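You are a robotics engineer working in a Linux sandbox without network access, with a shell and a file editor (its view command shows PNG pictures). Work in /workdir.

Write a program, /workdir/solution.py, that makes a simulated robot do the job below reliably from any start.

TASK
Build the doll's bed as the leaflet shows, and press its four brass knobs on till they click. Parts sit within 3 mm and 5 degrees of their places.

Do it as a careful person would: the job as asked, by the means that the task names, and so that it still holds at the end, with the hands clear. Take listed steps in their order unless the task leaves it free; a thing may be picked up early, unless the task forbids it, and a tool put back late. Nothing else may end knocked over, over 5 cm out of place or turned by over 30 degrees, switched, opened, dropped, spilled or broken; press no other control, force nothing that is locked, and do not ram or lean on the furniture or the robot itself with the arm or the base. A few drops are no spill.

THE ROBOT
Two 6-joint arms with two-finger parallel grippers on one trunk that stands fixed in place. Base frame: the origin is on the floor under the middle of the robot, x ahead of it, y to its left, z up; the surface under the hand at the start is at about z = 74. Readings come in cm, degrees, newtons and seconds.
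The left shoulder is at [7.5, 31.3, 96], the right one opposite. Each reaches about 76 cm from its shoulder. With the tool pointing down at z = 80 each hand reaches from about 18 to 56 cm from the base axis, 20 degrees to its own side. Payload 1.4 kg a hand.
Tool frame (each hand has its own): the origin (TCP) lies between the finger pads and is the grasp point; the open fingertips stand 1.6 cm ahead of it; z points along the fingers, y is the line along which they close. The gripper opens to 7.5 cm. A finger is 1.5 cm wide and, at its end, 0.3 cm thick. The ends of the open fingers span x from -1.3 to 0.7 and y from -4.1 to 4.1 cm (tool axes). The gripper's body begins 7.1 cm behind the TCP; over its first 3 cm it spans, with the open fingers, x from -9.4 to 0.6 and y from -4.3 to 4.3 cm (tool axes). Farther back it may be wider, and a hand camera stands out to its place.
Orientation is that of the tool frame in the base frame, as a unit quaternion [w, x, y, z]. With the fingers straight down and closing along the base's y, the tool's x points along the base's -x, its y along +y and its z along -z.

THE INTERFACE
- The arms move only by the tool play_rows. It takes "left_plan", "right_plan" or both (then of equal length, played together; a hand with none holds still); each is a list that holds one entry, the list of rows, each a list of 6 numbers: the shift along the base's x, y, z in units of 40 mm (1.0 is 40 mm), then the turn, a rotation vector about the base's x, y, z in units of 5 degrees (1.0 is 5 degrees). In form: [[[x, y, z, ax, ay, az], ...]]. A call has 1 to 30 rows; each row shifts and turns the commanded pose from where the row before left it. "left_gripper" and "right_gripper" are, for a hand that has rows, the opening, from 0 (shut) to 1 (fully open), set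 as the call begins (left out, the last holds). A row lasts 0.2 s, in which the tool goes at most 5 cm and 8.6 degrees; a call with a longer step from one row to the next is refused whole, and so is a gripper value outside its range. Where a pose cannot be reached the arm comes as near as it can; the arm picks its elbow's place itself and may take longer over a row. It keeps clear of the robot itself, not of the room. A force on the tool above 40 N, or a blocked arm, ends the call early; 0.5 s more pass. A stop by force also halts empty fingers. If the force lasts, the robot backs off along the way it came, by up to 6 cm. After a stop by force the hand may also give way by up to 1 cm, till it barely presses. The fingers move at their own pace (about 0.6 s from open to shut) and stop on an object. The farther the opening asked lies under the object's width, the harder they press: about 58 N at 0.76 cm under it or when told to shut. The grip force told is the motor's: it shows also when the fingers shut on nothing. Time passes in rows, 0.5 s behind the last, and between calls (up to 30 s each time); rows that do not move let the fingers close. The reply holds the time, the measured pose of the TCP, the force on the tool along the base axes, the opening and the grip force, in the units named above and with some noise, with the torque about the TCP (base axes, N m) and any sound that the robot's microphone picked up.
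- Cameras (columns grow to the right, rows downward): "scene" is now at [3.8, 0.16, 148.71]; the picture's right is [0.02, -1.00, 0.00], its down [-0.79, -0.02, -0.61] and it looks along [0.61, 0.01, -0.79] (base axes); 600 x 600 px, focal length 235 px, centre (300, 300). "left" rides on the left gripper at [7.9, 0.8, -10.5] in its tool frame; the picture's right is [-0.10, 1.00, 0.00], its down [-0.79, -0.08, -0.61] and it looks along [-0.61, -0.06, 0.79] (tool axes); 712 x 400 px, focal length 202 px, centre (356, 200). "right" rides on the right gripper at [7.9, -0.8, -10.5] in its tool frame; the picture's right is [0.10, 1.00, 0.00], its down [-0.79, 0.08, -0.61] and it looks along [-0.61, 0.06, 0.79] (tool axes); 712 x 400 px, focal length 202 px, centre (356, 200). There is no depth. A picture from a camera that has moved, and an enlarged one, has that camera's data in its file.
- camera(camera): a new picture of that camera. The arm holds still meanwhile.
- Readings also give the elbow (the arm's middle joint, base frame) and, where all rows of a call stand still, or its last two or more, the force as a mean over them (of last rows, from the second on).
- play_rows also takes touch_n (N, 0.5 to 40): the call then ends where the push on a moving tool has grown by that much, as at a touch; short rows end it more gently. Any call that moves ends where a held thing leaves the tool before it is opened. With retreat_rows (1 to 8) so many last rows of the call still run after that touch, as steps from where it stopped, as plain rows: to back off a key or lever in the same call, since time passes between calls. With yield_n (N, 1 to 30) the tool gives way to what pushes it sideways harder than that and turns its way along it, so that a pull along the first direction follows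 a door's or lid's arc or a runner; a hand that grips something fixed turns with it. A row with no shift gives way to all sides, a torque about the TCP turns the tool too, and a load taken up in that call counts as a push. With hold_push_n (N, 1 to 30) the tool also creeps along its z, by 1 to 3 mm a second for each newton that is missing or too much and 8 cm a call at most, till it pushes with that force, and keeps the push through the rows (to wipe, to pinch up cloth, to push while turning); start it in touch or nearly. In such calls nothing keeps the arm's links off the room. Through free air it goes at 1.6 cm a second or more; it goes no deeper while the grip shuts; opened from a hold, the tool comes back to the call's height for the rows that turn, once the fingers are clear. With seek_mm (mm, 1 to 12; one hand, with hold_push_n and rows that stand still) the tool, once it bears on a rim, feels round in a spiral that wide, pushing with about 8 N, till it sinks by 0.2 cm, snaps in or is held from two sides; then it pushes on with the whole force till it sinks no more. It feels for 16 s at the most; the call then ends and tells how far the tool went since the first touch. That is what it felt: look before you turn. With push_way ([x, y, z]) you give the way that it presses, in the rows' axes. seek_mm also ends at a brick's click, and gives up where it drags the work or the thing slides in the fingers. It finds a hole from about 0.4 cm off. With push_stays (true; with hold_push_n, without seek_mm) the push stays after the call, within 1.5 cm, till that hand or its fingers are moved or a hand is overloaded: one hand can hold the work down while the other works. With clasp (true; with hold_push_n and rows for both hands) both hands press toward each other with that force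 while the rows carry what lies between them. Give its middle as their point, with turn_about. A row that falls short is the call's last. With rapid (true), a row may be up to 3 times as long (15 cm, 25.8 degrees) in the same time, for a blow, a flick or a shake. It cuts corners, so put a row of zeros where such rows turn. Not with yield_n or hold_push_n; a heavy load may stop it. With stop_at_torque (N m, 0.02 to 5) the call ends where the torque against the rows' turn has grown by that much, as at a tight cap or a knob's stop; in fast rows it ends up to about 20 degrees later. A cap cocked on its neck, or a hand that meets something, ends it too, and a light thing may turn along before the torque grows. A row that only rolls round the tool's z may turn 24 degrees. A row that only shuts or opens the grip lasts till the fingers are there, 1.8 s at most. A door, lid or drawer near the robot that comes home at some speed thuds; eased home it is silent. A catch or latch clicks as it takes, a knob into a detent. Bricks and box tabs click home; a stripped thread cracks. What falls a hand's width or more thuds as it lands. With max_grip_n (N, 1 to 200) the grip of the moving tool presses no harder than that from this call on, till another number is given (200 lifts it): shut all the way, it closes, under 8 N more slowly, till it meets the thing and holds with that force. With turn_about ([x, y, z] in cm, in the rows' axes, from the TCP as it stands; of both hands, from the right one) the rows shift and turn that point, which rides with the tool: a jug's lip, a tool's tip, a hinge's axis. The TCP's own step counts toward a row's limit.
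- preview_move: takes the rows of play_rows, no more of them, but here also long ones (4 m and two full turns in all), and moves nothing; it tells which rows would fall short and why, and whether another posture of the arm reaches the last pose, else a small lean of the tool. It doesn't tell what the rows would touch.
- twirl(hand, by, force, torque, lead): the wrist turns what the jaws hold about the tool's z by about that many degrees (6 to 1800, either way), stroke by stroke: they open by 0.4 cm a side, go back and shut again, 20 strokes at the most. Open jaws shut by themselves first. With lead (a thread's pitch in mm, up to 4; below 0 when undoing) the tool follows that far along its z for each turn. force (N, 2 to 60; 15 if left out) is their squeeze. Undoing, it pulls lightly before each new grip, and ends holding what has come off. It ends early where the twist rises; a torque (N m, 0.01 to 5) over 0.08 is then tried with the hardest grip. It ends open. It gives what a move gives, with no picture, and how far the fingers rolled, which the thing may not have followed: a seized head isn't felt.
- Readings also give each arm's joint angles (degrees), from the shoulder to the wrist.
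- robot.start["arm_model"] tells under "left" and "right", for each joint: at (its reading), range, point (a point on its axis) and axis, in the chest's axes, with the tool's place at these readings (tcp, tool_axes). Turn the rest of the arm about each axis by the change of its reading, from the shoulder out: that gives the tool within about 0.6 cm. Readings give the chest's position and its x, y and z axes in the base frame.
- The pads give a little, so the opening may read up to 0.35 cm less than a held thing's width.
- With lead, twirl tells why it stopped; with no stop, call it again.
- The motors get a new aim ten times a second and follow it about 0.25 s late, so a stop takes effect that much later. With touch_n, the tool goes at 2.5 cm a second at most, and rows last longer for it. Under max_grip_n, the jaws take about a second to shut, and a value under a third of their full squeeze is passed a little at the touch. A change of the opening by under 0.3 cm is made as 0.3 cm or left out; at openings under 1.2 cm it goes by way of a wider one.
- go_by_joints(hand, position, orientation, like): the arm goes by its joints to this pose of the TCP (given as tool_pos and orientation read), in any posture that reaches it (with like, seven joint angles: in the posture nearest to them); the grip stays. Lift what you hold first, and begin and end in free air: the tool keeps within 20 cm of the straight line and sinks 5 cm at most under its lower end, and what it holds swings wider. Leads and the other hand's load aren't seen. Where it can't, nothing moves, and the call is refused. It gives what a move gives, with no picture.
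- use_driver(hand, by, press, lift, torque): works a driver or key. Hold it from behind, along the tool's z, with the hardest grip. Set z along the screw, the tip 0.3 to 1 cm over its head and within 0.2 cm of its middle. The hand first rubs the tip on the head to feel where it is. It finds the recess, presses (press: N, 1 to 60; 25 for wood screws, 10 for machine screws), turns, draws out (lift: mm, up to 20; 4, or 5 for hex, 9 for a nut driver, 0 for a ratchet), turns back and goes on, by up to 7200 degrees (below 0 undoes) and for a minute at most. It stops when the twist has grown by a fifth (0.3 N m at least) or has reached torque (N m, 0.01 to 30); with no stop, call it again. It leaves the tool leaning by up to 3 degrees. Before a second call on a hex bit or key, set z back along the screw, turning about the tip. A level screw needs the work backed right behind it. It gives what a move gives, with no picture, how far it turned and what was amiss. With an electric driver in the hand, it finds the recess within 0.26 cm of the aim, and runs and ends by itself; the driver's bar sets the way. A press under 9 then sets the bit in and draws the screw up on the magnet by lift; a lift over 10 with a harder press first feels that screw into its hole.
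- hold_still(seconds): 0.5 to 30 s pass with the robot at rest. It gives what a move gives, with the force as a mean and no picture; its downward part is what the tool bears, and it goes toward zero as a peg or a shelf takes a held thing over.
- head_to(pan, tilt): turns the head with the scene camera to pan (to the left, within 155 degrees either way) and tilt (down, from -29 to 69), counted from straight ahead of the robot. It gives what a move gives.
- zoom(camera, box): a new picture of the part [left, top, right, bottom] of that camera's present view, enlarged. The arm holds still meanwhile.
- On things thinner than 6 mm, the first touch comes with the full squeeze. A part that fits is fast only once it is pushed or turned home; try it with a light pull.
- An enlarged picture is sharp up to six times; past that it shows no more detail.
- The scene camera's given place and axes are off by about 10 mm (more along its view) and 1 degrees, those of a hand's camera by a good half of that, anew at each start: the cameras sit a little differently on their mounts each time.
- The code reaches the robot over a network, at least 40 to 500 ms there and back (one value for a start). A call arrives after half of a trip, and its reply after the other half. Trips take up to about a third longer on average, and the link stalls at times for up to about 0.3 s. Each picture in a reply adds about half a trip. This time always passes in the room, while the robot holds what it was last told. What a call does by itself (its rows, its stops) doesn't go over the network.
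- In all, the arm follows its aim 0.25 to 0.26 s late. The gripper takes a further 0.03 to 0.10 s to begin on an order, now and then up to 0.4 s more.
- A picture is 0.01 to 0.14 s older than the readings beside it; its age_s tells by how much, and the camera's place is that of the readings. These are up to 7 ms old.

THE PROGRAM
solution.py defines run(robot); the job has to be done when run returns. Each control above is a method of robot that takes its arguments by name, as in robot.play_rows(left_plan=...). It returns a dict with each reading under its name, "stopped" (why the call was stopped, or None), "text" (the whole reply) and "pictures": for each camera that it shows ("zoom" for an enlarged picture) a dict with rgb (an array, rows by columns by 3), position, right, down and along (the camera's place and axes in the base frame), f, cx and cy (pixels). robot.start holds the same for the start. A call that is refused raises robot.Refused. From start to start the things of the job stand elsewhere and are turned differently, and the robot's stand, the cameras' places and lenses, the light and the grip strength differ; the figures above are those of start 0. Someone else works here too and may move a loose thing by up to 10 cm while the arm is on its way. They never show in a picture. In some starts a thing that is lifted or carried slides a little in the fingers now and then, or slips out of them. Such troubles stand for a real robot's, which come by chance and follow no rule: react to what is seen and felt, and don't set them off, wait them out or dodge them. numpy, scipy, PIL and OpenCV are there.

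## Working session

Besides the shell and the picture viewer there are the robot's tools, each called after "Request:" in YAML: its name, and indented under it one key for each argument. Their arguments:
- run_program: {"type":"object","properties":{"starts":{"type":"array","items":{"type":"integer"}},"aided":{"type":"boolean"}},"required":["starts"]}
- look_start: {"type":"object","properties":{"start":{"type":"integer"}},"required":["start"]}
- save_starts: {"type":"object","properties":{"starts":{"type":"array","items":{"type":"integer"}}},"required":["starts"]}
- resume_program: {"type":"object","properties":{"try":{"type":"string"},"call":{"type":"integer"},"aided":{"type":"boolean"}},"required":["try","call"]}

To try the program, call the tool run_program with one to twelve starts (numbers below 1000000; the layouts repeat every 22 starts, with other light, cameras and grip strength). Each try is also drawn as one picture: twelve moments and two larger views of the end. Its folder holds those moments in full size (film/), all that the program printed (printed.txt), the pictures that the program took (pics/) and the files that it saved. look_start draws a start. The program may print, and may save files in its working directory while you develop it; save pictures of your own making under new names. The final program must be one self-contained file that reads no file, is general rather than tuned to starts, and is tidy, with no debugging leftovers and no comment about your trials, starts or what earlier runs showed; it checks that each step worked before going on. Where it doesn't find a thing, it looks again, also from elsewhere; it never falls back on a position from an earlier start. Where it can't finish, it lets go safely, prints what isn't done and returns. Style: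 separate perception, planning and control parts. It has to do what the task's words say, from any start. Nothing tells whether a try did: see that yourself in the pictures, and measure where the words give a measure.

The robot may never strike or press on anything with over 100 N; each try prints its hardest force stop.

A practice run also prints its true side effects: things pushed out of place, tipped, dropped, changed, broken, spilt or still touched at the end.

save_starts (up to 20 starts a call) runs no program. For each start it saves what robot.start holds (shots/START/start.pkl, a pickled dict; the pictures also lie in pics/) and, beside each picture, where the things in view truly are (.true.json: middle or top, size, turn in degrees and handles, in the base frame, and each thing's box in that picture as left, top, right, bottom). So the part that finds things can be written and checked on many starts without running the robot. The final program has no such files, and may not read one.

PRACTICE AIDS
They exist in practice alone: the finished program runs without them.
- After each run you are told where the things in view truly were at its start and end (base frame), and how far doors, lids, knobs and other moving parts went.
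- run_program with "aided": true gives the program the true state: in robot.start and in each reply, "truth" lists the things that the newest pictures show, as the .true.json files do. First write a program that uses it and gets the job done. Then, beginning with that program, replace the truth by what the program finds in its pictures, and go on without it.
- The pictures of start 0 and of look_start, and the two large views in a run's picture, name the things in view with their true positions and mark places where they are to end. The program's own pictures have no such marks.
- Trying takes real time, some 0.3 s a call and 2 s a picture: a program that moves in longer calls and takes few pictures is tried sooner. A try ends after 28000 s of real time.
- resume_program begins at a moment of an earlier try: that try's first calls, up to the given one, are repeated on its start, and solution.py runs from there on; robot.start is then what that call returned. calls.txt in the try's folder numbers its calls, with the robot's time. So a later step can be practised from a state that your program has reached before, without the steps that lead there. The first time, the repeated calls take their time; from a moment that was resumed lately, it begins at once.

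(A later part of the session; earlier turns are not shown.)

```bash
cd /workdir; pkill -f dev/mix.py; cat src/h_drive.py; cat src/i_hand.py
```

```text
# ======================================================================================
# Control: driving the soft joints
# ======================================================================================

class Setback(Exception):
    """A step didn't work; the job goes on from what it then finds."""


class Link:
    """The connection to the robot; keeps the newest readings and counts the knobs heard to snap on."""

    def __init__(self, robot):
        self.robot, self.readings, self.clicks = robot, dict(robot.start), 0

    def call(self, name, **arguments):
        try:
            reply = getattr(self.robot, name)(**arguments)
        except self.robot.Refused as refusal:
            raise Setback(f"{name} was refused: {refusal}") from refusal
        self.readings = {**self.readings, **reply}
        heard = " ".join(line for line in reply["text"].splitlines() if line.startswith("heard"))
        self.clicks += ("snap" in heard or "click" in heard) - ("pop" in heard)
        return reply

    def picture(self, camera, box=None):
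        if box is None:
            return self.call("camera", camera=camera)["pictures"][camera]
        return self.call("zoom", camera=camera, box=[int(v) for v in box])["pictures"]["zoom"]


def eased(rows):
    """Shares of a way, one for each row, that begin and end slowly."""
    return (1 - np.cos(np.linspace(0, np.pi, max(1, int(np.ceil(rows))) + 1)[1:])) / 2


class Drive:
    """Moves one arm along joint paths.

    A joint moves only when its aim leads it by more than its friction, so the aim runs ahead by
    that much and is put back on the joint at the end, which keeps it from creeping on. Friction
    grows with the load and is uneven, so the leads are corrected by what each move falls short:
    a little for good, and more for as long as the joint stays near that angle.
    """

    FRICTION = np.array([0.6, 0.58, 0.7, 1.6, 1.26, 0.98])
    FRICTION_BY_LOAD = np.array([0, 0.96, 0.45, 0, 0, 0])
    DROOP = np.array([0, -0.35, -0.25, -0.1, 0, 0])
    SCATTER = np.array([0.1, 0.16, 0.36, 0.24, 0.13, 0.11])
    STIFFNESS = np.array([80, 80, 80, 10, 10, 10])  # N m per radian
    ROW_SHIFT, ROW_TURN = 4.6, 8.0
    MOST_TRAIL = 15.5  # a tool that is farther from its aim counts as blocked

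    def __init__(self, link, side):
        self.link, self.side = link, side
        self.linkage = Linkage(link.readings["arm_model"][side], link.readings["chest position"])
        self.aim, self.adrift, self.plays = self.q, True, 0
        self.lasting, self.passing, self.learnt_at = np.zeros((2, 6)), np.zeros((2, 6)), self.q

    def reading(self, name):
        return self.link.readings[f"{self.side}_{name}"]

    def _kept(self, q):
        return np.exp(-np.abs(q - self.learnt_at) / 1.5)

    def leads(self, q):
        """By how much the aims have to lead at these angles: forward, and backward."""
        friction = self.FRICTION + self.FRICTION_BY_LOAD * np.abs(np.r_[0, self.linkage.levers(q), 0])
        return self.DROOP + [friction, -friction] + self.lasting + self._kept(q) * self.passing

    def idle(self, q):
        """The aims that leave the joints at rest at these angles."""
        return q + self.DROOP + self.lasting.mean(0)

    @property
    def q(self):
        """Joint angles, sharpened by the finer reading of the tool's pose."""
        q = self.linkage.from_reading(self.reading("joint angles"))
        w, x, y, z = self.reading("orientation")
        read = Pose(self.reading("tool_pos"), Rotation.from_quat([x, y, z, w]).as_matrix())
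        noise = np.r_[np.full(3, 0.012), np.full(3, 0.0009), np.full(6, 0.04)]
        rows = np.vstack([self.linkage.jacobian(q), np.eye(6)]) / noise[:, None]
        miss = np.r_[self.linkage.pose(q).twist_to(read), np.zeros(6)] / noise
        return q + np.linalg.lstsq(rows, miss, rcond=None)[0]

    def anchor(self, q):
        """Sets the aim outright, in free air; where the robot refuses that, it stays as it was."""
        pose = self.linkage.pose(q)
        x, y, z, w = Rotation.from_matrix(pose.R).as_quat().tolist()
        self.plays = 0
        with contextlib.suppress(Setback):
            self.link.call("go_by_joints", hand=self.side, position=pose.p.tolist(), orientation=[w, x, y, z],
                           like=[float(angle) for angle in self.reading("joint angles")])
            self.aim, self.adrift = np.array(q, float), False

    def refresh(self):
        """Rids the aim of the small errors that rows add up to."""
        if self.plays > 15:
            self.anchor(self.idle(self.q))

    def _rows_needed(self, a, b):
        shift, turn = self.linkage.pose(a).gap_to(self.linkage.pose(b))
        return max(shift / self.ROW_SHIFT, turn / self.ROW_TURN, np.abs(b - a).max() / 12)

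    def play(self, aims, opening=None):
        """Plays joint aims as rows; returns why the arm stopped short, or None."""
        chain, options = [self.aim], {}
        for aim in np.clip(aims, self.linkage.low + 0.3, self.linkage.high - 0.3):
            count = max(1, int(np.ceil(self._rows_needed(chain[-1], aim))))
            chain.extend(np.linspace(chain[-1], aim, count + 1)[1:])
        poses = [self.linkage.pose(aim) for aim in chain]
        twists = np.array([a.twist_to(b) for a, b in zip(poses, poses[1:])])
        rows = np.c_[twists[:, :3] / 4, np.degrees(twists[:, 3:]) / 5]
        if opening is not None:
            options[f"{self.side}_gripper"] = float(np.clip(opening / FULL_OPENING, 0, 1))
        for begin in range(0, len(rows), 30):
            part = rows[begin:begin + 30]
            reply = self.link.call("play_rows", **{f"{self.side}_plan": [part.tolist()]}, **options)
            self.aim, self.plays = chain[begin + len(part)], self.plays + 1
            if reply["stopped"] or "out of reach" in reply["text"]:
                self.aim, self.adrift = self.q, True
                return reply["stopped"] or "a pose was out of reach"
        return None

    def grip(self, opening):
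        return self.play([self.aim], opening)

    def follow(self, path, opening=None, adapt=True):
        """Goes through joint angles, one set for each row."""
        start = turning = self.q
        aims, ways = [], np.zeros(6)
        for q in path:
            moving = np.abs(q - turning) > 0.03
            ways, turning = np.where(moving, np.sign(q - turning), ways), np.where(moving, q, turning)
            aims.append(np.select([ways > 0, ways < 0], list(q + self.leads(q)), self.idle(q)))
        stopped = self.play(aims + aims[-1:] + [self.idle(path[-1])], opening)
        if adapt and not stopped:
            self._adapt(ways, path[-1], np.abs(self.q - start) < 0.08)
        return stopped

    def _adapt(self, ways, goal, stuck):
        short, used = np.clip(goal - self.q, -0.6, 0.6), np.array([ways > 0, ways < 0])
        gain = np.where(stuck, 0.95 * used, 0.6 * used + 0.2 * used[::-1])
        self.passing = np.clip(self._kept(goal) * self.passing + gain * short, -0.9, 0.9)
        self.lasting = np.clip(self.lasting + 0.06 * used * ~stuck * short, -0.5, 0.5)
        self.learnt_at = goal

    def travel(self, waypoints, opening=None):
        """Goes straight, by the joints, from waypoint to waypoint."""
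        if self.adrift:
            self.anchor(self.q - (0, 3, 0, 0, 0, 0))
        legs = zip([self.q] + waypoints, waypoints)
        path = [a + share * (b - a) for a, b in legs for share in eased(self._rows_needed(a, b) / 0.62)]
        stopped = self.follow(path, opening)
        if not stopped:
            self.refresh()
        return stopped

    def bearing(self, q, force):
        """How far the aims have to lead for the tool to push with a force."""
        torque = np.degrees(force @ self.linkage.jacobian(q)[:3]) / 100
        return np.degrees(torque / self.STIFFNESS)

    def bear_down(self, forces, slant):
        """Pushes down, and aside by a share, with one force after another till a click is heard; then eases off."""
        q, clicks = self.q, self.link.clicks
        lead = self.bearing(q, slant - EZ)
        for newtons in np.minimum(forces, self.MOST_TRAIL / norm(self.linkage.jacobian(q)[:3] @ lead)):
            stopped = self.play([self.idle(q) + newtons * lead] * 2)
            slack = self.reading("contact_force")[2] < 0.75 * newtons - 13
            if slack:  # under the load the robot has dropped the aim
                self.aim, self.adrift = self.q, True
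            if stopped or slack or self.link.clicks > clicks:
                break
        self.play(np.linspace(self.aim, self.idle(self.q), 4)[1:])


# ======================================================================================
# Control: what a hand does with a part
# ======================================================================================

JOINT_SETS = np.array(list(itertools.product((False, True), repeat=6))[1:])


def best_nudge(rows, miss):
    """The step of the fewest and steadiest joints that takes away a miss (in tolerances)."""
    def trial(used):
        own, step = rows[:, used], np.zeros(6)
        step[used] = np.linalg.solve(own.T @ own + 0.15 * np.eye(used.sum()), own.T @ miss)
        left = miss - rows @ step
        scatter = np.sum((own * Drive.SCATTER[used]) ** 2)
        return left @ left + scatter + 0.15 * step @ step + 100 * max(0, np.abs(left).max() - 0.7), step

    return min(map(trial, JOINT_SETS), key=first)[1]


class Hand:
    GATE, BITES, DROP = 0.4, (0.45, 0.62), 0.3
    IN_GRIP = freedom((0.35, 0.06, 0.35), (0.8, 4, 0.8))
    BALL_IN_GRIP = freedom((0.25, 0.06, 0.25), 6)
    PUSHES, HARDER_PUSHES = (12, 18, 24, 29, 29, 35, 35), (35, 40, 40, 46)

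    def __init__(self, world, planner, arm):
        self.world, self.planner, self.arm, self.drive = world, planner, arm, arm.drive
        self.load, self.grasp, self.origin, self.taken_at = None, None, None, None

    # ---- moving -----------------------------------------------------------------------

    def _checked(self, stopped):
        """Takes in what a move did, and notices a lost part or a stop."""
        self.world.update()
        if self.load is not None and self.arm.opening < self.grasp.width - 0.45:
            part, self.load = self.load, None
            if part.slot is None:
                self.world.forget(part)
            else:
                part.set_loose(level_with_slot(part))
            raise Setback(f"the {part.kind} left the fingers")
        if stopped:
            raise Setback(f"the arm stopped: {stopped}")

    def _joints_for(self, pose):
        """The joint angles for a tool pose, or for one close by if the arm can't quite reach it."""
        calibration, linkage = self.arm.calibration, self.arm.linkage
        q = np.clip(calibration.solve(pose.p, pose.R, nearest=True), linkage.low + 0.5, linkage.high - 0.5)
        if calibration.pose(q).gap_to(pose)[0] > 0.8:
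            raise Setback("a pose is out of reach")
        return q

    def _reaches(self, pose):
        return self.arm.linkage.room(self.arm.calibration.solve(pose.p, pose.R)) > 0.5

    def travel(self, goal, opening=None):
        """Goes round everything to these joint angles."""
        widest = max(opening or 0, self.arm.opening)
        route = self.arm.linkage.room(goal) > 0.5 and self.planner.route(self.arm, goal, widest, self.load)
        if not route:
            raise Setback("no way is clear")
        self._checked(self.drive.travel(route, opening))

    def go_near(self, pose, opening=None):
        self.travel(self.planner.vantage(self.arm, pose, opening or self.arm.opening, self.load), opening)

    def glide(self, *poses, speed=1.1, opening=None):
        """Takes the tool along straight lines through these poses, by `speed` cm a row."""
        path = []
        for a, b in zip((self.arm.tool.pose, *poses), poses):
            shift, turn = a.gap_to(b)
            path += [self._joints_for(a.toward(b, share)) for share in eased(max(shift, turn / 4) / speed)]
        self._checked(self.drive.follow(path, opening))

    def rise(self, height):
        """Goes straight up, as far as the arm reaches."""
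        tool = self.arm.tool.pose
        within = list(filter(self._reaches, (tool.shifted(EZ * height * share) for share in (1, 0.8, 0.6, 0.4))))
        if within:
            self.glide(within[0])

    def rest(self):
        if np.abs(self.arm.q - rest_joints(self.arm)).max() > 5:
            self.travel(rest_joints(self.arm))

    def face(self, slot):
        """Turns the hand's camera on a joint from the side; returns whether it could."""
        q = self.planner.lookout(self.arm, slot)
        route = q is not None and self.planner.route(self.arm, q, FULL_OPENING)
        if route:
            self._checked(self.drive.travel(route, FULL_OPENING))
        return bool(route)

    def _motion(self, points):
        """How points that ride on the tool move for a degree of each joint."""
        J = self.arm.linkage.jacobian(self.arm.q + self.arm.calibration.error(self.arm.q))
        return J[:3].T + cross(J[3:].T[None], (points - self.arm.tool.pose.p)[:, None])

    def _miss(self, body, goal, keys, above=0.0):
        """How the joints move key points, and how far those are off, in tolerances.

        A body that is to wait `above` its goal has to be where the shoulder alone would take it there.
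        """
        points = body.pose(keys[:, :3])
        motion, miss = self._motion(points), goal(keys[:, :3]) - points
        if above:
            slant = motion[:, 1] / motion[:, 1, 2:] - EZ
            miss = miss - slant * miss[:, 2:] + EZ * above
            motion = motion - slant[:, None] * motion[..., 2:]
        rows = np.swapaxes(motion @ goal.R / keys[:, None, 3:], 1, 2).reshape(-1, 6)
        return rows, (miss @ goal.R / keys[:, 3:]).ravel()

    def error(self, body, goal, keys, above=0.0):
        return np.abs(self._miss(body, goal, keys, above)[1]).max()

    def steer(self, body, goal, keys, above=0.0, slack=1.0, tries=8):
        """Nudges the joints till a body is at its goal; returns how many nudges that took."""
        errors = []
        for count in range(tries):
            rows, miss = self._miss(body, goal, keys, above)
            errors.append(np.abs(miss).max() / slack)
            caught = count > 2 and min(errors[-3:]) > max(2.5, 0.8 * errors[-4])
            if caught or errors[-1] <= 1 + 0.04 * count:
                return count
            self._checked(self.drive.follow([self.arm.q + best_nudge(rows / slack, miss / slack)]))
        return tries

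    def _drag(self, shift):
        """Shifts the tool against friction: its aim runs on till it has followed."""
        q, start, way, lead = self.arm.q, self.arm.tool.pose, unit(shift), 0.0
        step = self._joints_for(start.shifted(way)) - q
        ready = np.select([step > 0.4, step < -0.4], list(q + self.drive.leads(q)), self.drive.idle(q))
        for _ in range(14):
            left = (start.p + shift - self.arm.tool.pose.p) @ way
            if left < 0.05:
                break
            lead += min(left, 0.2)
            self._checked(self.drive.play([ready + lead * step] * 2))
        self._checked(self.drive.play([self.drive.idle(self.arm.q)]))

    def _dip(self, body, level):
        """Takes a body's origin to a level by the shoulder alone, the steadiest way up or down."""
        sign = np.sign(level - body.pose.p[2])
        for count in range(4):
            way = level - body.pose.p[2]
            if way * sign < 0.12:
                break
            step = (way + sign * 0.2 * count) / self._motion(body.pose.p[None])[0, 1, 2]
            path = [self.arm.q + (0, step * share, 0, 0, 0, 0) for share in (0.5, 1)]
            self._checked(self.drive.follow(path, adapt=False))

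    def _roomiest(self, poses, width, obstacles):
        """The opening that leaves the fingers most room about a part of this width, and that room."""
        q = np.array([self.arm.calibration.solve(pose.p, pose.R) for pose in poses])
        openings = width + np.array([0.9, 1.2, 1.6, 2.1, 2.8])
        heights = np.array([self.planner.clearance(self.arm, q[0], opening, []) for opening in openings])
        openings = openings[~(heights < min(0.4, heights[0] - 0.03))]
        gaps = [min(np.nan_to_num(self.planner.clearance(self.arm, q, opening, obstacles, floor=False)).min(),
                    (opening - width) / 2) for opening in openings]
        return openings[np.argmax(gaps)], max(gaps)

    # ---- taking -----------------------------------------------------------------------

    def _approach(self, part, pick, span, lift):
        """Comes down till the open fingers stand about a part; returns False if they have no room or reach."""
        poses = [pick.shifted(EZ * lift * share) for share in (0, 0.3, 0.6)]
        if not all(map(self._reaches, poses)):
            return False
        board = [self.world.board] * bool(part.corners()[:, 2].min() < self.world.BOARD_LEVEL - 0.5)
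        opening, room = self._roomiest(poses, span, self.planner.obstacles(part) + board)
        if room < 0.05:
            return False
        stages = [min(lift, 3.2), 1.4] if room < 0.7 else []
        self.glide(pick.shifted(EZ * (lift - 0.6)), pick.shifted(EZ * (stages + [0])[0]), opening=opening)
        for height, below in zip(stages, stages[1:] + [0]):
            self.steer(self.arm.tool, pick.shifted(EZ * height), FINGER_KEYS, slack=1.2, tries=3)
            self.glide(pick.shifted(EZ * below), speed=0.6)
        self.steer(self.arm.tool, pick, FINGER_KEYS, tries=6)
        if self.error(self.arm.tool, pick, FINGER_KEYS) > 2.5:
            self.rise(lift)
            raise Setback(f"something keeps the fingers from the {part.kind}")
        if board and self.arm.tool.pose.p[2] > pick.p[2] + 0.15:
            self._dip(self.arm.tool, self.arm.tool.pose.p[2] + 0.2)
        return True

    def _close_on(self, part, grasp, pick):
        self._checked(self.drive.grip(0))
        if not (1 if grasp.rough else grasp.width - 0.4) < self.arm.opening < grasp.width + 0.35:
            self._checked(self.drive.grip(grasp.span + 1.2))
            self.rise(self.planner.LIFT)
            raise Setback(f"the fingers didn't get the {part.kind}")
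        off = self.arm.tool.pose.twist_to(pick).reshape(2, 3) @ self.arm.tool.pose.R
        part.parent, part.local = self.arm.tool, Pose(off[0] * (1, 0, 1), rot_vec(off[1] * EY)) @ grasp.local.inv
        part.doubt = self.BALL_IN_GRIP if part.kind == "knob" else self.IN_GRIP
        self.load, self.origin = part, part.pose if grasp.rough else pick @ grasp.local.inv
        self.grasp, self.taken_at = Grasp(grasp.local, min(grasp.width, self.arm.opening + 0.05), 0), self.arm.tool.pose

    def take(self, carry):
        """Picks a part up; returns False if a close look finds it lying otherwise than planned for."""
        part, grasp, lift = carry.part, carry.grasp, self.planner.LIFT
        expected = part.pose
        self.go_near(carry.pick.shifted(EZ * lift), grasp.span + 2)
        if not self.world.inspect(part, self.arm):
            raise Setback(f"the {part.kind} isn't where it was")
        found = nearest_twin(part.kind, part.pose, expected)
        shift, turn = expected.gap_to(found)
        pick = found @ expected.inv @ carry.pick
        if shift > 2 or turn > 15 or not self._approach(part, pick, grasp.span, lift):
            return False
        self._close_on(part, grasp, pick)
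        self.rise(lift)
        if part.kind in BARS:
            self._check_grip(self.world.fit([self.world.hand_view(self.arm)], {part: part.doubt}))
        return True

    def _check_grip(self, fit):
        if self.load.kind in BARS and self.world.slippage(self.load, fit) > 1.8:
            raise Setback(f"the {self.load.kind} is held too far from where it should be")

    def _stand_over(self, carry, opening):
        """Looks at a part of the bed from just above; returns the tool's pose for working on it."""
        part, expected = carry.part, carry.part.pose
        self.go_near(carry.pick.shifted(EZ * self.planner.LOW_LIFT), opening)
        if self.world.study(self.arm, part.corners()).quality(part) < self.world.POOR + 0.2 * (part.kind == "knob"):
            if part.kind == "knob":
                self.world.forget(part)
            raise Setback(f"the {part.kind} isn't where it was put")
        if part.kind == "knob":
            return carry.pick.shifted(part.pose.p - expected.p)
        return nearest_twin(part.kind, part.pose, expected) @ expected.inv @ carry.pick

    def _reach_for(self, carry):
        """Brings the open fingers about a part of the bed; returns the tool's pose for it."""
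        pick = self._stand_over(carry, carry.grasp.width + 2.4)
        if not self._approach(carry.part, pick, carry.grasp.width, self.planner.LOW_LIFT):
            raise Setback(f"the fingers can't get about the {carry.part.kind}")
        self.steer(self.arm.tool, pick, FINGER_KEYS, slack=0.6, tries=4)
        return pick

    # ---- putting ----------------------------------------------------------------------

    def _tool_for(self, pose, height=0.0):
        return nearest_twin(self.load.kind, pose, self.load.pose).shifted(EZ * height) @ self.load.local.inv

    def bring(self, pose, height):
        """Carries the held part to some height over a pose."""
        tool = pose.shifted(EZ * height) @ self.load.local.inv
        shift, turn = self.arm.tool.pose.gap_to(tool)
        if norm((tool.p - self.arm.tool.pose.p)[:2]) < 1.5 and turn < 10:
            self.glide(tool)
        else:
            self.go_near(tool)

    def let_go(self, settled, height):
        """Opens the fingers and draws them up; the part is expected to come to rest at a pose."""
        part, tool = self.load, self.arm.tool.pose
        poses = [tool.shifted(EZ * height * share) for share in (0, 0.3, 0.6)]
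        opening, _ = self._roomiest(poses, self.grasp.width, self.planner.obstacles(part))
        self.load = None
        part.set_loose(settled, 2.5)
        self._checked(self.drive.grip(opening))
        if abs(tool.R[2, 1]) > 0.4:  # the lower finger would take the part up again
            self.glide(tool.shifted(-1.6 * tool.R[:, 2]))
        self.rise(height)

    def set_down(self, carry):
        part, lift = self.load, self.planner.LIFT
        self.bring(carry.release, lift)
        self.world.look(self.arm, {part: part.doubt})
        goal = self._tool_for(carry.release)
        self.glide(goal.shifted(EZ * (lift - 1)), goal)
        self.steer(self.arm.tool, goal, FINGER_KEYS * (1, 1, 1, 2, 3, 1), tries=3)
        self.let_go(carry.settled, lift)

    def _study(self, slot):
        """Looks closely at the held part and its joint."""
        part = self.load
        if part.family == "panel":
            part.local = flat_on_pads(part.local)
        focus = np.vstack([joint_points(part.kind, pose) for pose in (slot.gate, part.pose)])
        for leeway in (1, 3):
            fit = self.world.study(self.arm, focus, {part: part.doubt * leeway})
            if min(fit.quality(body) for body in [part] + [s.part for s in slot.supports]) > self.world.POOR:
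                self._check_grip(fit)
                return
        raise Setback(f"the {part.kind} or its joint isn't where it should show")

    def _gate(self, slot):
        return nearest_twin(slot.kind, slot.gate, self.load.pose)

    def _line_up(self, slot):
        """Brings the held part to wait just over its gate; returns whether a look finds it about there."""
        part, keys, errors = self.load, JOINT_KEYS[slot.kind], [np.inf]
        lift, above = (EZ * self.DROP, 0) if part.family == "end" else (0, self.GATE)
        for count in range(6):
            if self.steer(part, self._gate(slot).shifted(lift), keys, above):
                self._study(slot)
            errors.append(self.error(part, self._gate(slot).shifted(lift), keys, above))
            if errors[-1] < 1.4 + 0.15 * count or errors[-1] > 0.8 * errors[-2] > 2.8:
                break
        return errors[-1] < 3.5

    def _enter(self, slot):
        """Lowers the held part a little way through its gate; returns whether it went in."""
        part = self.load
        for bite in self.BITES:
            self._dip(part, slot.gate.p[2] - bite)
            self._study(slot)
            gate = self._gate(slot)
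            off = (joint_points(part.kind, part.pose) - joint_points(part.kind, gate)) @ gate.R
            if off[:, 2].max() < -0.22 and np.abs(off[:, :2]).max() < 0.45:
                return True
            if off[:, 2].max() > -0.08:
                break
        self._dip(part, gate.p[2] + self.GATE)
        self._study(slot)
        return False

    def _insert(self, slot):
        """Takes the held part from over its slot into its joint; returns whether it went."""
        part, clear = self.load, slot.top - slot.entry + 0.9
        self.drive.refresh()
        self._study(slot)
        self.glide(self._tool_for(slot.gate, clear + 1.0), self._tool_for(slot.gate, clear + 0.1))
        self._study(slot)
        self.steer(part, self._gate(slot), JOINT_KEYS[slot.kind], clear, slack=2.2, tries=4)
        for _ in range(4):
            if not self._line_up(slot):
                return False
            if part.family == "end" or self._enter(slot):
                return True
        return False

    def _back_out(self, slot):
        """Lifts the held part clear of its joint; if the bed comes along, puts both back."""
        part, low = self.load, self.arm.tool.pose
        height = part.pose.p[2] - slot.pose.p[2]
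        self.rise(max(slot.hover - height, 0.5))
        fit = self.world.study(self.arm, joint_points(part.kind, slot.gate), {part: part.doubt * 2})
        if height < slot.entry and any(fit.quality(support.part) < self.world.POOR for support in slot.supports):
            self.glide(low)
            self.let_go(part.pose, self.planner.LIFT)
            raise Setback(f"the {part.kind} stuck in its joint")

    def seat(self, slot):
        """Puts the held part in its slot and lets go, or else lifts it clear; returns which."""
        part, inside = self.load, False
        try:
            inside = self._insert(slot)
        finally:
            if self.load is not None and not inside:
                self._back_out(slot)
        if inside:
            height = part.pose.p[2] - slot.pose.p[2]
            if part.family == "panel":
                for level in np.linspace(height, 0.6, int(height / 3) + 2)[1:]:
                    self.glide(self._tool_for(slot.pose, level), speed=0.6)
            self.let_go(nearest_twin(part.kind, slot.pose, part.pose), self.planner.LIFT - 1.5 * (part.kind == "knob"))
        return inside

    # ---- working on the bed -----------------------------------------------------------

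    def shunt(self, carry, slot):
        """Shifts a rail on the ends' bars till it drops, or presses it down if it rides on nothing.

        The fingers stand off-centre about a tooth and close by steps; the rail falls away from under them.
        """
        rail, tool, axis = carry.part, self.arm.tool, np.argmax(np.abs(carry.pick.R[:, 1] @ slot.pose.R))
        pick = self._stand_over(carry, carry.grasp.width + (2.6 if axis else 1.8))
        hitch = slot.hitch(rail.pose, [axis])
        pick = pick.shifted(slot.shunt(rail.pose, hitch)) if hitch else pick
        self.glide(pick.shifted(EZ * 2.2), pick.shifted(EZ * 1.1))
        self.steer(tool, pick, FINGER_KEYS, above=0.9, slack=0.7, tries=5)
        if hitch:
            self._dip(tool, pick.p[2])
            for room in (1.4, 1.0, 0.6, 0.2, 0.7):
                self._checked(self.drive.grip(carry.grasp.width + room))
        else:
            self._dip(tool, pick.p[2] - 0.3 - (rail.pose.p - slot.pose.p)[2])
        self.rise(self.planner.LIFT)

    def square(self, carry, slot):
        """Shifts the end in a slot sideways into line: lifts it there, or drags it by its panel."""
        part, end, before = carry.part, slot.part, carry.part.pose
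        self._close_on(part, carry.grasp, self._reach_for(carry))
        part.place(nearest_twin(part.kind, part.pose, before), self.arm.tool)
        try:
            for _ in range(5):
                self._study(part.slot)
                if abs(skew(slot)) < 0.06:
                    break
                if part is end:
                    self.steer(end, slot.pose.shifted(EZ * self.DROP), JOINT_KEYS[end.kind], tries=4)
                else:
                    play = end.pose.inv(part.pose.p)[0]
                    self._drag(-skew(slot) * slot.pose.R[:, 0])
                    end.local = end.local @ Pose(EX * (end.pose.inv(part.pose.p)[0] - play))
        finally:
            if self.load is not None:
                self.let_go(level_with_slot(part), self.planner.LIFT)

    def press(self, carry, earlier):
        """Takes a knob that stands on its peg from above and bears down on it till it clicks.

        A push that is a little askew jams the knob, so each new try leans it another way.
        """
        self._reach_for(carry)
        self._checked(self.drive.grip(0))
        held = self.arm.opening
        if abs(held - carry.grasp.width) < 0.4:
            outward = unit((self.arm.tool.pose.p - self.arm.linkage.base) * (1, 1, 0))
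            slant = 0.1 * (earlier > 0) * rot(EZ, 137 * (earlier - 1)) @ outward
            self.drive.bear_down(self.PUSHES + self.HARDER_PUSHES[:earlier], slant)
        self._checked(self.drive.grip(carry.grasp.width + 2))
        self.rise(self.planner.LOW_LIFT + 1)
        if held < 1:
            self.world.forget(carry.part)
            raise Setback("the knob isn't on its peg")
```

```bash
cd /workdir; cat dev/harness.py; cat dev/state.py; grep -n -- "----" runs/027_start67/log.txt | tail -22; for s in 60 63 68; do grep -n -- "---- press" runs/027_start$s/log.txt | head -1; done
```

```text
class Stop(BaseException): pass
H=dict(n=0,pics=0,depth=0,t0=time.time(),limit=1e9,job=None,fits=0)
def log(*a):
    j=H['job']; t=j.world.link.readings['time'] if j else 0
    H['log'].write(f"{H['n']:4d} {t:6.1f} "+' '*H['depth']+' '.join(f'{x:.2f}' if isinstance(x,float) else str(x) for x in a)+'\n'); H['log'].flush()
def rec(**k): pickle.dump(dict(n=H['n'],**k),H['rec']); H['rec'].flush()
def fp(p): return f'({p.p[0]:.2f},{p.p[1]:.2f},{p.p[2]:.2f} y{p.yaw:.1f} t{p.tilt:.1f})'
def hook(cls,name,before=None,after=None):
    old=getattr(cls,name)
    def new(self,*a,**k):
        c=before(self,*a,**k) if before else None
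        H['depth']+=1
        try: r=old(self,*a,**k)
        finally: H['depth']-=1
        if after: after(self,c,r,*a,**k)
        return r
    setattr(cls,name,new)
def install():
    np.set_printoptions(precision=2,suppress=True,linewidth=250)
    H['log']=open('log.txt','w'); H['rec']=open('rec.pkl','wb')
    def call_b(s,name,**k):
        if s.readings['time']>H['limit'] or os.path.exists('/workdir/dev/STOP'): raise Stop()
    def call_a(s,c,r,name,**k):
        H['n']+=1
        odd=[l for l in r['text'].split('\n') if not l.startswith(('time','left_','right_','chest','head pan','left joints','right joints','stops so far')) and l.strip()]
        if name in('camera','zoom'):
            for p in r['pictures'].values(): p['rgb']=np.ascontiguousarray(p['rgb']); H.setdefault('ids',{})[id(p['rgb'])]=(H['pics'],{q:v for q,v in p.items() if q!='rgb'}); H['pics']+=1
            odd=[l for l in odd if 'ound' in l or 'hear' in l]
        if odd or r['stopped']: log('!!',name,r['stopped'],' | '.join(odd)[:300])
    hook(Link,'call',call_b,call_a)
    def fol_a(s,c,r,path,*a,**k):
        rec(t='move',side=s.side,q0=c[0],lead=c[1],goal=path[-1],prev=path[-3:],rows=len(path),q=s.q,F=s.reading('contact_force'),T=s.reading('wrist_torque'))
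        log('mv',s.side[0],len(path),'d',path[-1]-c[0],'e',s.q-path[-1])
    hook(Drive,'follow',lambda s,*a,**k:(s.q,dict(zip((1,-1),s.leads(a[0][-1])))),fol_a)
    hook(Drive,'grip',None,lambda s,c,r,o:log('grip',float(o),'->',s.reading('width')))
    def tag(f):
        W=H['job'].world
        return 'bed' if f is W.bed else W.parts.index(f) if f in W.parts else None
    def vtag(v):
        W=H['job'].world; cams={id(W.scene):'scene',**{id(a.camera):a.side for a in W.arms}}
        return (cams[id(v.camera)],*H['ids'].get(id(v.rgb),(None,None)))
    def fit_b(s,views,suspects=None):
        s.update(); return snap(H['job']),{f:f.pose for f in [*(suspects or {}),*[a.tool for a in s.arms if any(v.camera is a.camera for v in views)]]},{tag(f):b for f,b in (suspects or {}).items()},list(s.parts),time.process_time(),{f:f.local for f in suspects or {}}
    def fit_a(s,c,r,views,suspects=None):
        rec(t='fit',k=H['fits'],before=c[0],after=snap(H['job']),views=[vtag(v) for v in views],arm=vtag(views[0])[0],suspects=c[2]); 
        o=f"FIT#{H['fits']} v{len(views)} q{r.quality():.2f}"; H['fits']+=1
        for f,p in c[1].items():
            g=c[5][f].gap_to(f.local) if f in c[5] else p.gap_to(f.pose)
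            o+=f" | {getattr(f,'kind','bed' if f is s.bed else 'tool')} {g[0]:.2f},{g[1]:.1f}"+(f" q{r.quality(f):.2f}/{r.seen(f)} {fp(f.pose)}" if f.solid else '')
        poor=[f'{p.kind}{fp(p.pose)}q{r.quality(p):.2f}/{r.seen(p)}' for p in s.parts if r.seen(p)>=10 and r.quality(p)<.4]; S=H['job'].planner.slots
        if s.bed in (suspects or {}) and S[0].part: o+=' | T'+fp(S[0].part.pose)+(f' S{S[1].pose.inv(S[1].part.pose.p)[:2]} {wrap(S[1].part.pose.yaw-S[0].part.pose.yaw,180):.1f}' if S[1].part else '')
        log(o,('POOR '+str(poor)) if poor else '',f'{time.process_time()-c[4]:.1f}s')
    hook(World,'forget',lambda s,p:log('FORGET',p.kind,fp(p.pose)))
    hook(World,'survey',lambda s:log('SURVEY'))
    hook(Planner,'lookout',None,lambda s,c,r,*a:log('lookout',r))
    def play_a(s,c,r,aims,opening=None):
        if H.get('pressing') and opening is None and len(aims)<=3 and not H.get('infollow'): len(aims)==2 and log('newtons',round(float((aims[0]-s.idle(H['pressing'][0]))[1]/H['pressing'][1][1]))); log('bear lead',s.aim-s.q,'dq',s.q-H['pressing'][0],'F',s.reading('contact_force'),r)
    hook(Drive,'play',None,play_a)
    hook(Drive,'bearing',None,lambda s,c,r,q,f:H.update(pressing=[q,r]))
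    hook(Drive,'bear_down',None,lambda s,*a:H.update(pressing=None))
    hook(World,'fit',fit_b,fit_a)
    def truth(kind=None):
        T=H['job'].world.link.readings.get('truth') or []; T=T['things'] if isinstance(T,dict) else T
        return T
    def near_truth(part):
        if part is None: return ''
        T=[t for t in truth() if part.family in t['name']]
        if not T: return ''
        t=min(T,key=lambda t:norm(np.array(t['centre'])-part.middle)); return f"T{t['centre']} y{t['yaw']} t{t['tilt']} d{np.array(t['centre'])-part.middle}"
    H['near_truth']=near_truth
    def insp_a(s,c,r,part,arm):
        g=c.gap_to(nearest_twin(part.kind,part.pose,c)); log('inspect',r,part.kind,fp(part.pose),f'moved {g[0]:.2f},{g[1]:.0f}',near_truth(part)); rec(t='inspect',after=snap(H['job']),pics=H['pics'])
    hook(World,'inspect',lambda s,part,arm:part.pose,insp_a)
    hook(World,'confirm',None,lambda s,c,r,part,slot,arm:log('CONFIRM',r,slot.name,fp(part.pose),'slot',fp(slot.pose),near_truth(part),*([slot._offsets(part.pose).ravel()]+[near_truth(u.part) for u in slot.supports] if part.kind=='rail' else [])))
    hook(World,'find_missing',lambda s,*a,**k:list(s.parts),lambda s,c,r,*a,**k:len(c)!=len(s.parts) and log('found',[p.kind+fp(p.pose) for p in s.parts if p not in c]))
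    hook(Hand,'steer',lambda s,b,g,k,above=0.,**kw:log('steer',s._miss(b,g,k,above)[1].round(1)),lambda s,c,r,b,g,k,above=0.,**kw:r and log('steered',r,s._miss(b,g,k,above)[1].round(1)))
    def study_a(s,c,r,slot):
        p=s.load; G=[s._gate(slot)]; log('study off',*[((joint_points(p.kind,p.pose)-joint_points(p.kind,g))@g.R).ravel() for g in G],near_truth(p),*[near_truth(u.part) for u in slot.supports])
    hook(Hand,'_study',None,study_a)
    hook(Hand,'_enter',None,lambda s,c,r,*a:log('ENTER',r))
    hook(RailSlot,'shunt',None,lambda s,c,r,p,h:log('SLIDE',tuple(map(int,h)),r,s._offsets(p).ravel()))
    hook(Hand,'shunt',lambda s,c,slot:log('SHUNT',c.arm.side,f'lean {np.degrees(np.arccos(-c.pick.R[2,2])):.0f}'))
    hook(Hand,'_dip',None,lambda s,c,r,b,l:log('dip',float(b.pose.p[2]-l)))
    hook(World,'slippage',None,lambda s,c,r,p,f:r and log('GRIP',p.kind,float(r)))
    hook(Planner,'choose_site',None,lambda s,c,r:log('SITE',fp(s.world.bed.pose)))
    hook(Hand,'_drag',lambda s,d:s.arm.tool.pose,lambda s,c,r,d:log('DRAG',d,s.arm.tool.pose.p-c.p))
    hook(Drive,'anchor',lambda s,q:s.q,lambda s,c,r,q:log('anchor',s.side[0],s.q-c))
    hook(Hand,'_roomiest',None,lambda s,c,r,*a:log('room',float(r[0]),float(r[1])))
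    for n in('fill','shunt','square','press','take_stock'): hook(Job,n,lambda s,*a,n=n:(rec(t='step',state=snap(s)),log('----',n,*[x.name for x in a])))
    def stage_b(s,slot):
        if s.stage>=H.get('stage',99): raise Stop()
    hook(Job,'fill',stage_b)
    hook(Job,'move',lambda s,c,slot:log('MOVE',c.part.kind,fp(c.part.pose),'->',slot.name if c.settled is None else 'park',fp(c.release),c.arm.side,f'cost {c.cost:.1f} rough {c.grasp.rough} lean {np.degrees(np.arccos(-c.pick.R[2,2])):.0f}'))
    hook(Hand,'press',lambda s,c,e:log('PRESS',fp(c.part.pose),c.arm.side,f'lean {np.degrees(np.arccos(-c.pick.R[2,2])):.0f}'),lambda s,c,r,*a:log('PRESSED',s.world.link.clicks))
    hook(Hand,'square',lambda s,c,slot:log('SQUARE',c.part.kind,c.arm.side,float(skew(slot))))
    oi=Setback.__init__
    def init(s,*a): oi(s,*a); log('SETBACK',*a)
    Setback.__init__=init
    globals()['print']=lambda *a:None
def layout_of(st):
    best=[]
    for k in range(20):
        d=json.load(open('/workdir/dev/layouts.json'))[str(k)]; best.append((norm(np.array(d)-np.r_[st['left_tool_pos'],st['right_tool_pos'],st['head pan, tilt']]),k))
    return min(best)
def run(robot):
    import builtins
    install(); cfg=json.load(open('/workdir/dev/cfg.json')); H['limit']=cfg.get('limit',1e9); H['stage']=cfg.get('stage',99); out=''
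    try:
        if cfg.get('resume'):
            d,n=cfg['resume']; d='/workdir/runs/'+d; st=pickle.load(open(d+'/start.pkl','rb')); now=dict(robot.start)
            job=Job(FakeRobot(st)); job.world.link.robot=robot; H['job']=job; H['n']=n
            restore(job,[r for r in records(d) if r['t']=='step' and r['n']==n][-1]['state']); job.prepare=lambda:None
        else:
            st=dict(robot.start); job=H['job']=Job(robot)
        pickle.dump(st,open('start.pkl','wb')); H['layout']=layout_of(st)[1]; log('cwd',os.getcwd(),layout_of(st))
        out=experiment(job,cfg)
    except Stop: out='stopped'
    except Exception: log(traceback.format_exc()); out=traceback.format_exc()[-200:]
    rec(t='end',state=snap(H['job'])); log('END',out)
    builtins.print(out,f"calls {H['n']} pics {H['pics']} real {time.time()-H['t0']:.0f} cpu {time.process_time():.0f}")
def experiment(job,cfg):
    Job.SETBACKS=cfg.get('setbacks',Job.SETBACKS)
    job.build(); job.withdraw(); return f'undone {job.undone()[:2]}'
import pickle,time,traceback,os,json,glob
def _P(p): return (p.p.copy(),p.R.copy())
def snap(job):
    W=job.world; tags={id(W.bed):'bed',**{id(a.tool):a.side for a in W.arms},**{id(p):k for k,p in enumerate(W.parts)}}
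    def part(p): return dict(kind=p.kind,local=_P(p.local),parent=tags.get(id(p.parent)),doubt=p.doubt)
    idx=lambda p: W.parts.index(p) if p in W.parts else None
    cams={id(W.scene):'scene',**{id(a.camera):a.side for a in W.arms}}
    S=job.planner.slots
    return dict(scene=_P(W.scene.local),board=_P(W.board.local),bed=_P(W.bed.local),felt={cams[id(k)]:v for k,v in W.felt.items()},
        readings={k:v for k,v in W.link.readings.items() if k not in('pictures','arm_model')},clicked=[k for k,s in enumerate(S) if s.part in job.clicked],
        arms=[dict(cam=_P(a.camera.local),x=a.calibration.x.copy(),P=a.calibration.P.copy(),at=a.calibration.looked_at.copy(),aim=a.drive.aim.copy(),adrift=a.drive.adrift,lead=(a.drive.lasting.copy(),a.drive.passing.copy(),a.drive.learnt_at.copy()),
                   load=idx(job.hands[a].load),origin=job.hands[a].origin and _P(job.hands[a].origin),grasp=job.hands[a].grasp and (_P(job.hands[a].grasp.local),job.hands[a].grasp.width)) for a in W.arms],
        parts=[part(p) for p in W.parts],holder=W.holder and part(W.holder),site=S and _P(S[0].pose@Pose((0,-END_SPACING/2,0))),slots=[idx(s.part) for s in S])
def restore(job,s,readings=True):
    W=job.world; cams={'scene':W.scene,**{a.side:a.camera for a in W.arms}}
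    def part(d):
        p=Part(d['kind'],Pose(*d['local'])); p.doubt=d['doubt']; return p
    W.scene.local,W.board.local,W.bed.local=(Pose(*s[k]) for k in('scene','board','bed')); W.felt={cams[k]:v for k,v in s['felt'].items()}
    if readings: W.link.readings={**W.link.readings,**s['readings']}
    W.parts=[part(d) for d in s['parts']]; W.holder=s['holder'] and part(s['holder'])
    tags={'bed':W.bed,None:None,**{a.side:a.tool for a in W.arms},**dict(enumerate(W.parts))}
    for p,d in zip(W.parts,s['parts']): p.parent=tags[d['parent']]
    for a,d in zip(W.arms,s['arms']):
        a.camera.local=Pose(*d['cam']); c=a.calibration; c.x,c.P,c.looked_at=d['x'].copy(),d['P'].copy(),d['at'].copy(); a.drive.aim=d['aim']; a.drive.adrift=d.get('adrift',False)
        if isinstance(d['lead'],tuple): a.drive.lasting,a.drive.passing,a.drive.learnt_at=d['lead']
        h=job.hands[a]; h.taken_at=a.tool.pose; h.origin=d.get('origin') and Pose(*d['origin']); h.load=None if d['load'] is None else W.parts[d['load']]; h.grasp=d['grasp'] and Grasp(Pose(*d['grasp'][0]),d['grasp'][1],0)
    if s['site']:
        job.planner.slots=bed_slots(Pose(*s['site']))
        for sl,k in zip(job.planner.slots,s['slots']):
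            if k is not None: sl.part=W.parts[k]; sl.part.slot=sl
        job.clicked={job.planner.slots[k].part for k in s.get("clicked",[])}
    W.update()
class FakeRobot:
    Refused=RuntimeError
    def __init__(s,st): s.start=st
def records(d):
    out=[]
    with open(d+'/rec.pkl','rb') as f:
        while True:
            try: out.append(pickle.load(f))
            except Exception: return out
679: 601  784.6  ---- fill short panel
724: 644  833.3  ---- fill far knob of the tall end
731: 648  847.2  ---- fill far knob of the tall end
832: 752  942.0 ---- press far knob of the tall end
864: 776  974.8 ---- press far knob of the tall end
898: 801  997.6 ---- press far knob of the tall end
933: 826 1020.4 ---- press far knob of the tall end
971: 853 1045.4 ---- press far knob of the tall end
1013: 882 1073.3 ---- press far knob of the tall end
1052: 909 1098.3 ---- press far knob of the tall end
1091: 936 1123.7 ---- square short end
1115: 974 1164.9  ---- fill far knob of the short end
1121: 979 1175.8  ---- fill far knob of the short end
1165:1021 1228.1 ---- press far knob of the short end
1201:1049 1266.4 ---- square short end
1227:1093 1305.7  ---- fill near knob of the tall end
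1284:1149 1368.6 ---- press near knob of the tall end
1307:1167 1398.4  ---- fill near knob of the short end
1313:1171 1408.3  ---- fill near knob of the short end
1334:1184 1429.1  ---- fill near knob of the short end
1375:1224 1478.8 ---- press near knob of the short end
1401:1243 1509.6 ---- square short end
688: 623 1120.6 ---- press far knob of the tall end
861: 776 1219.6 ---- press far knob of the tall end
860: 765 1009.9 ---- press far knob of the tall end
```

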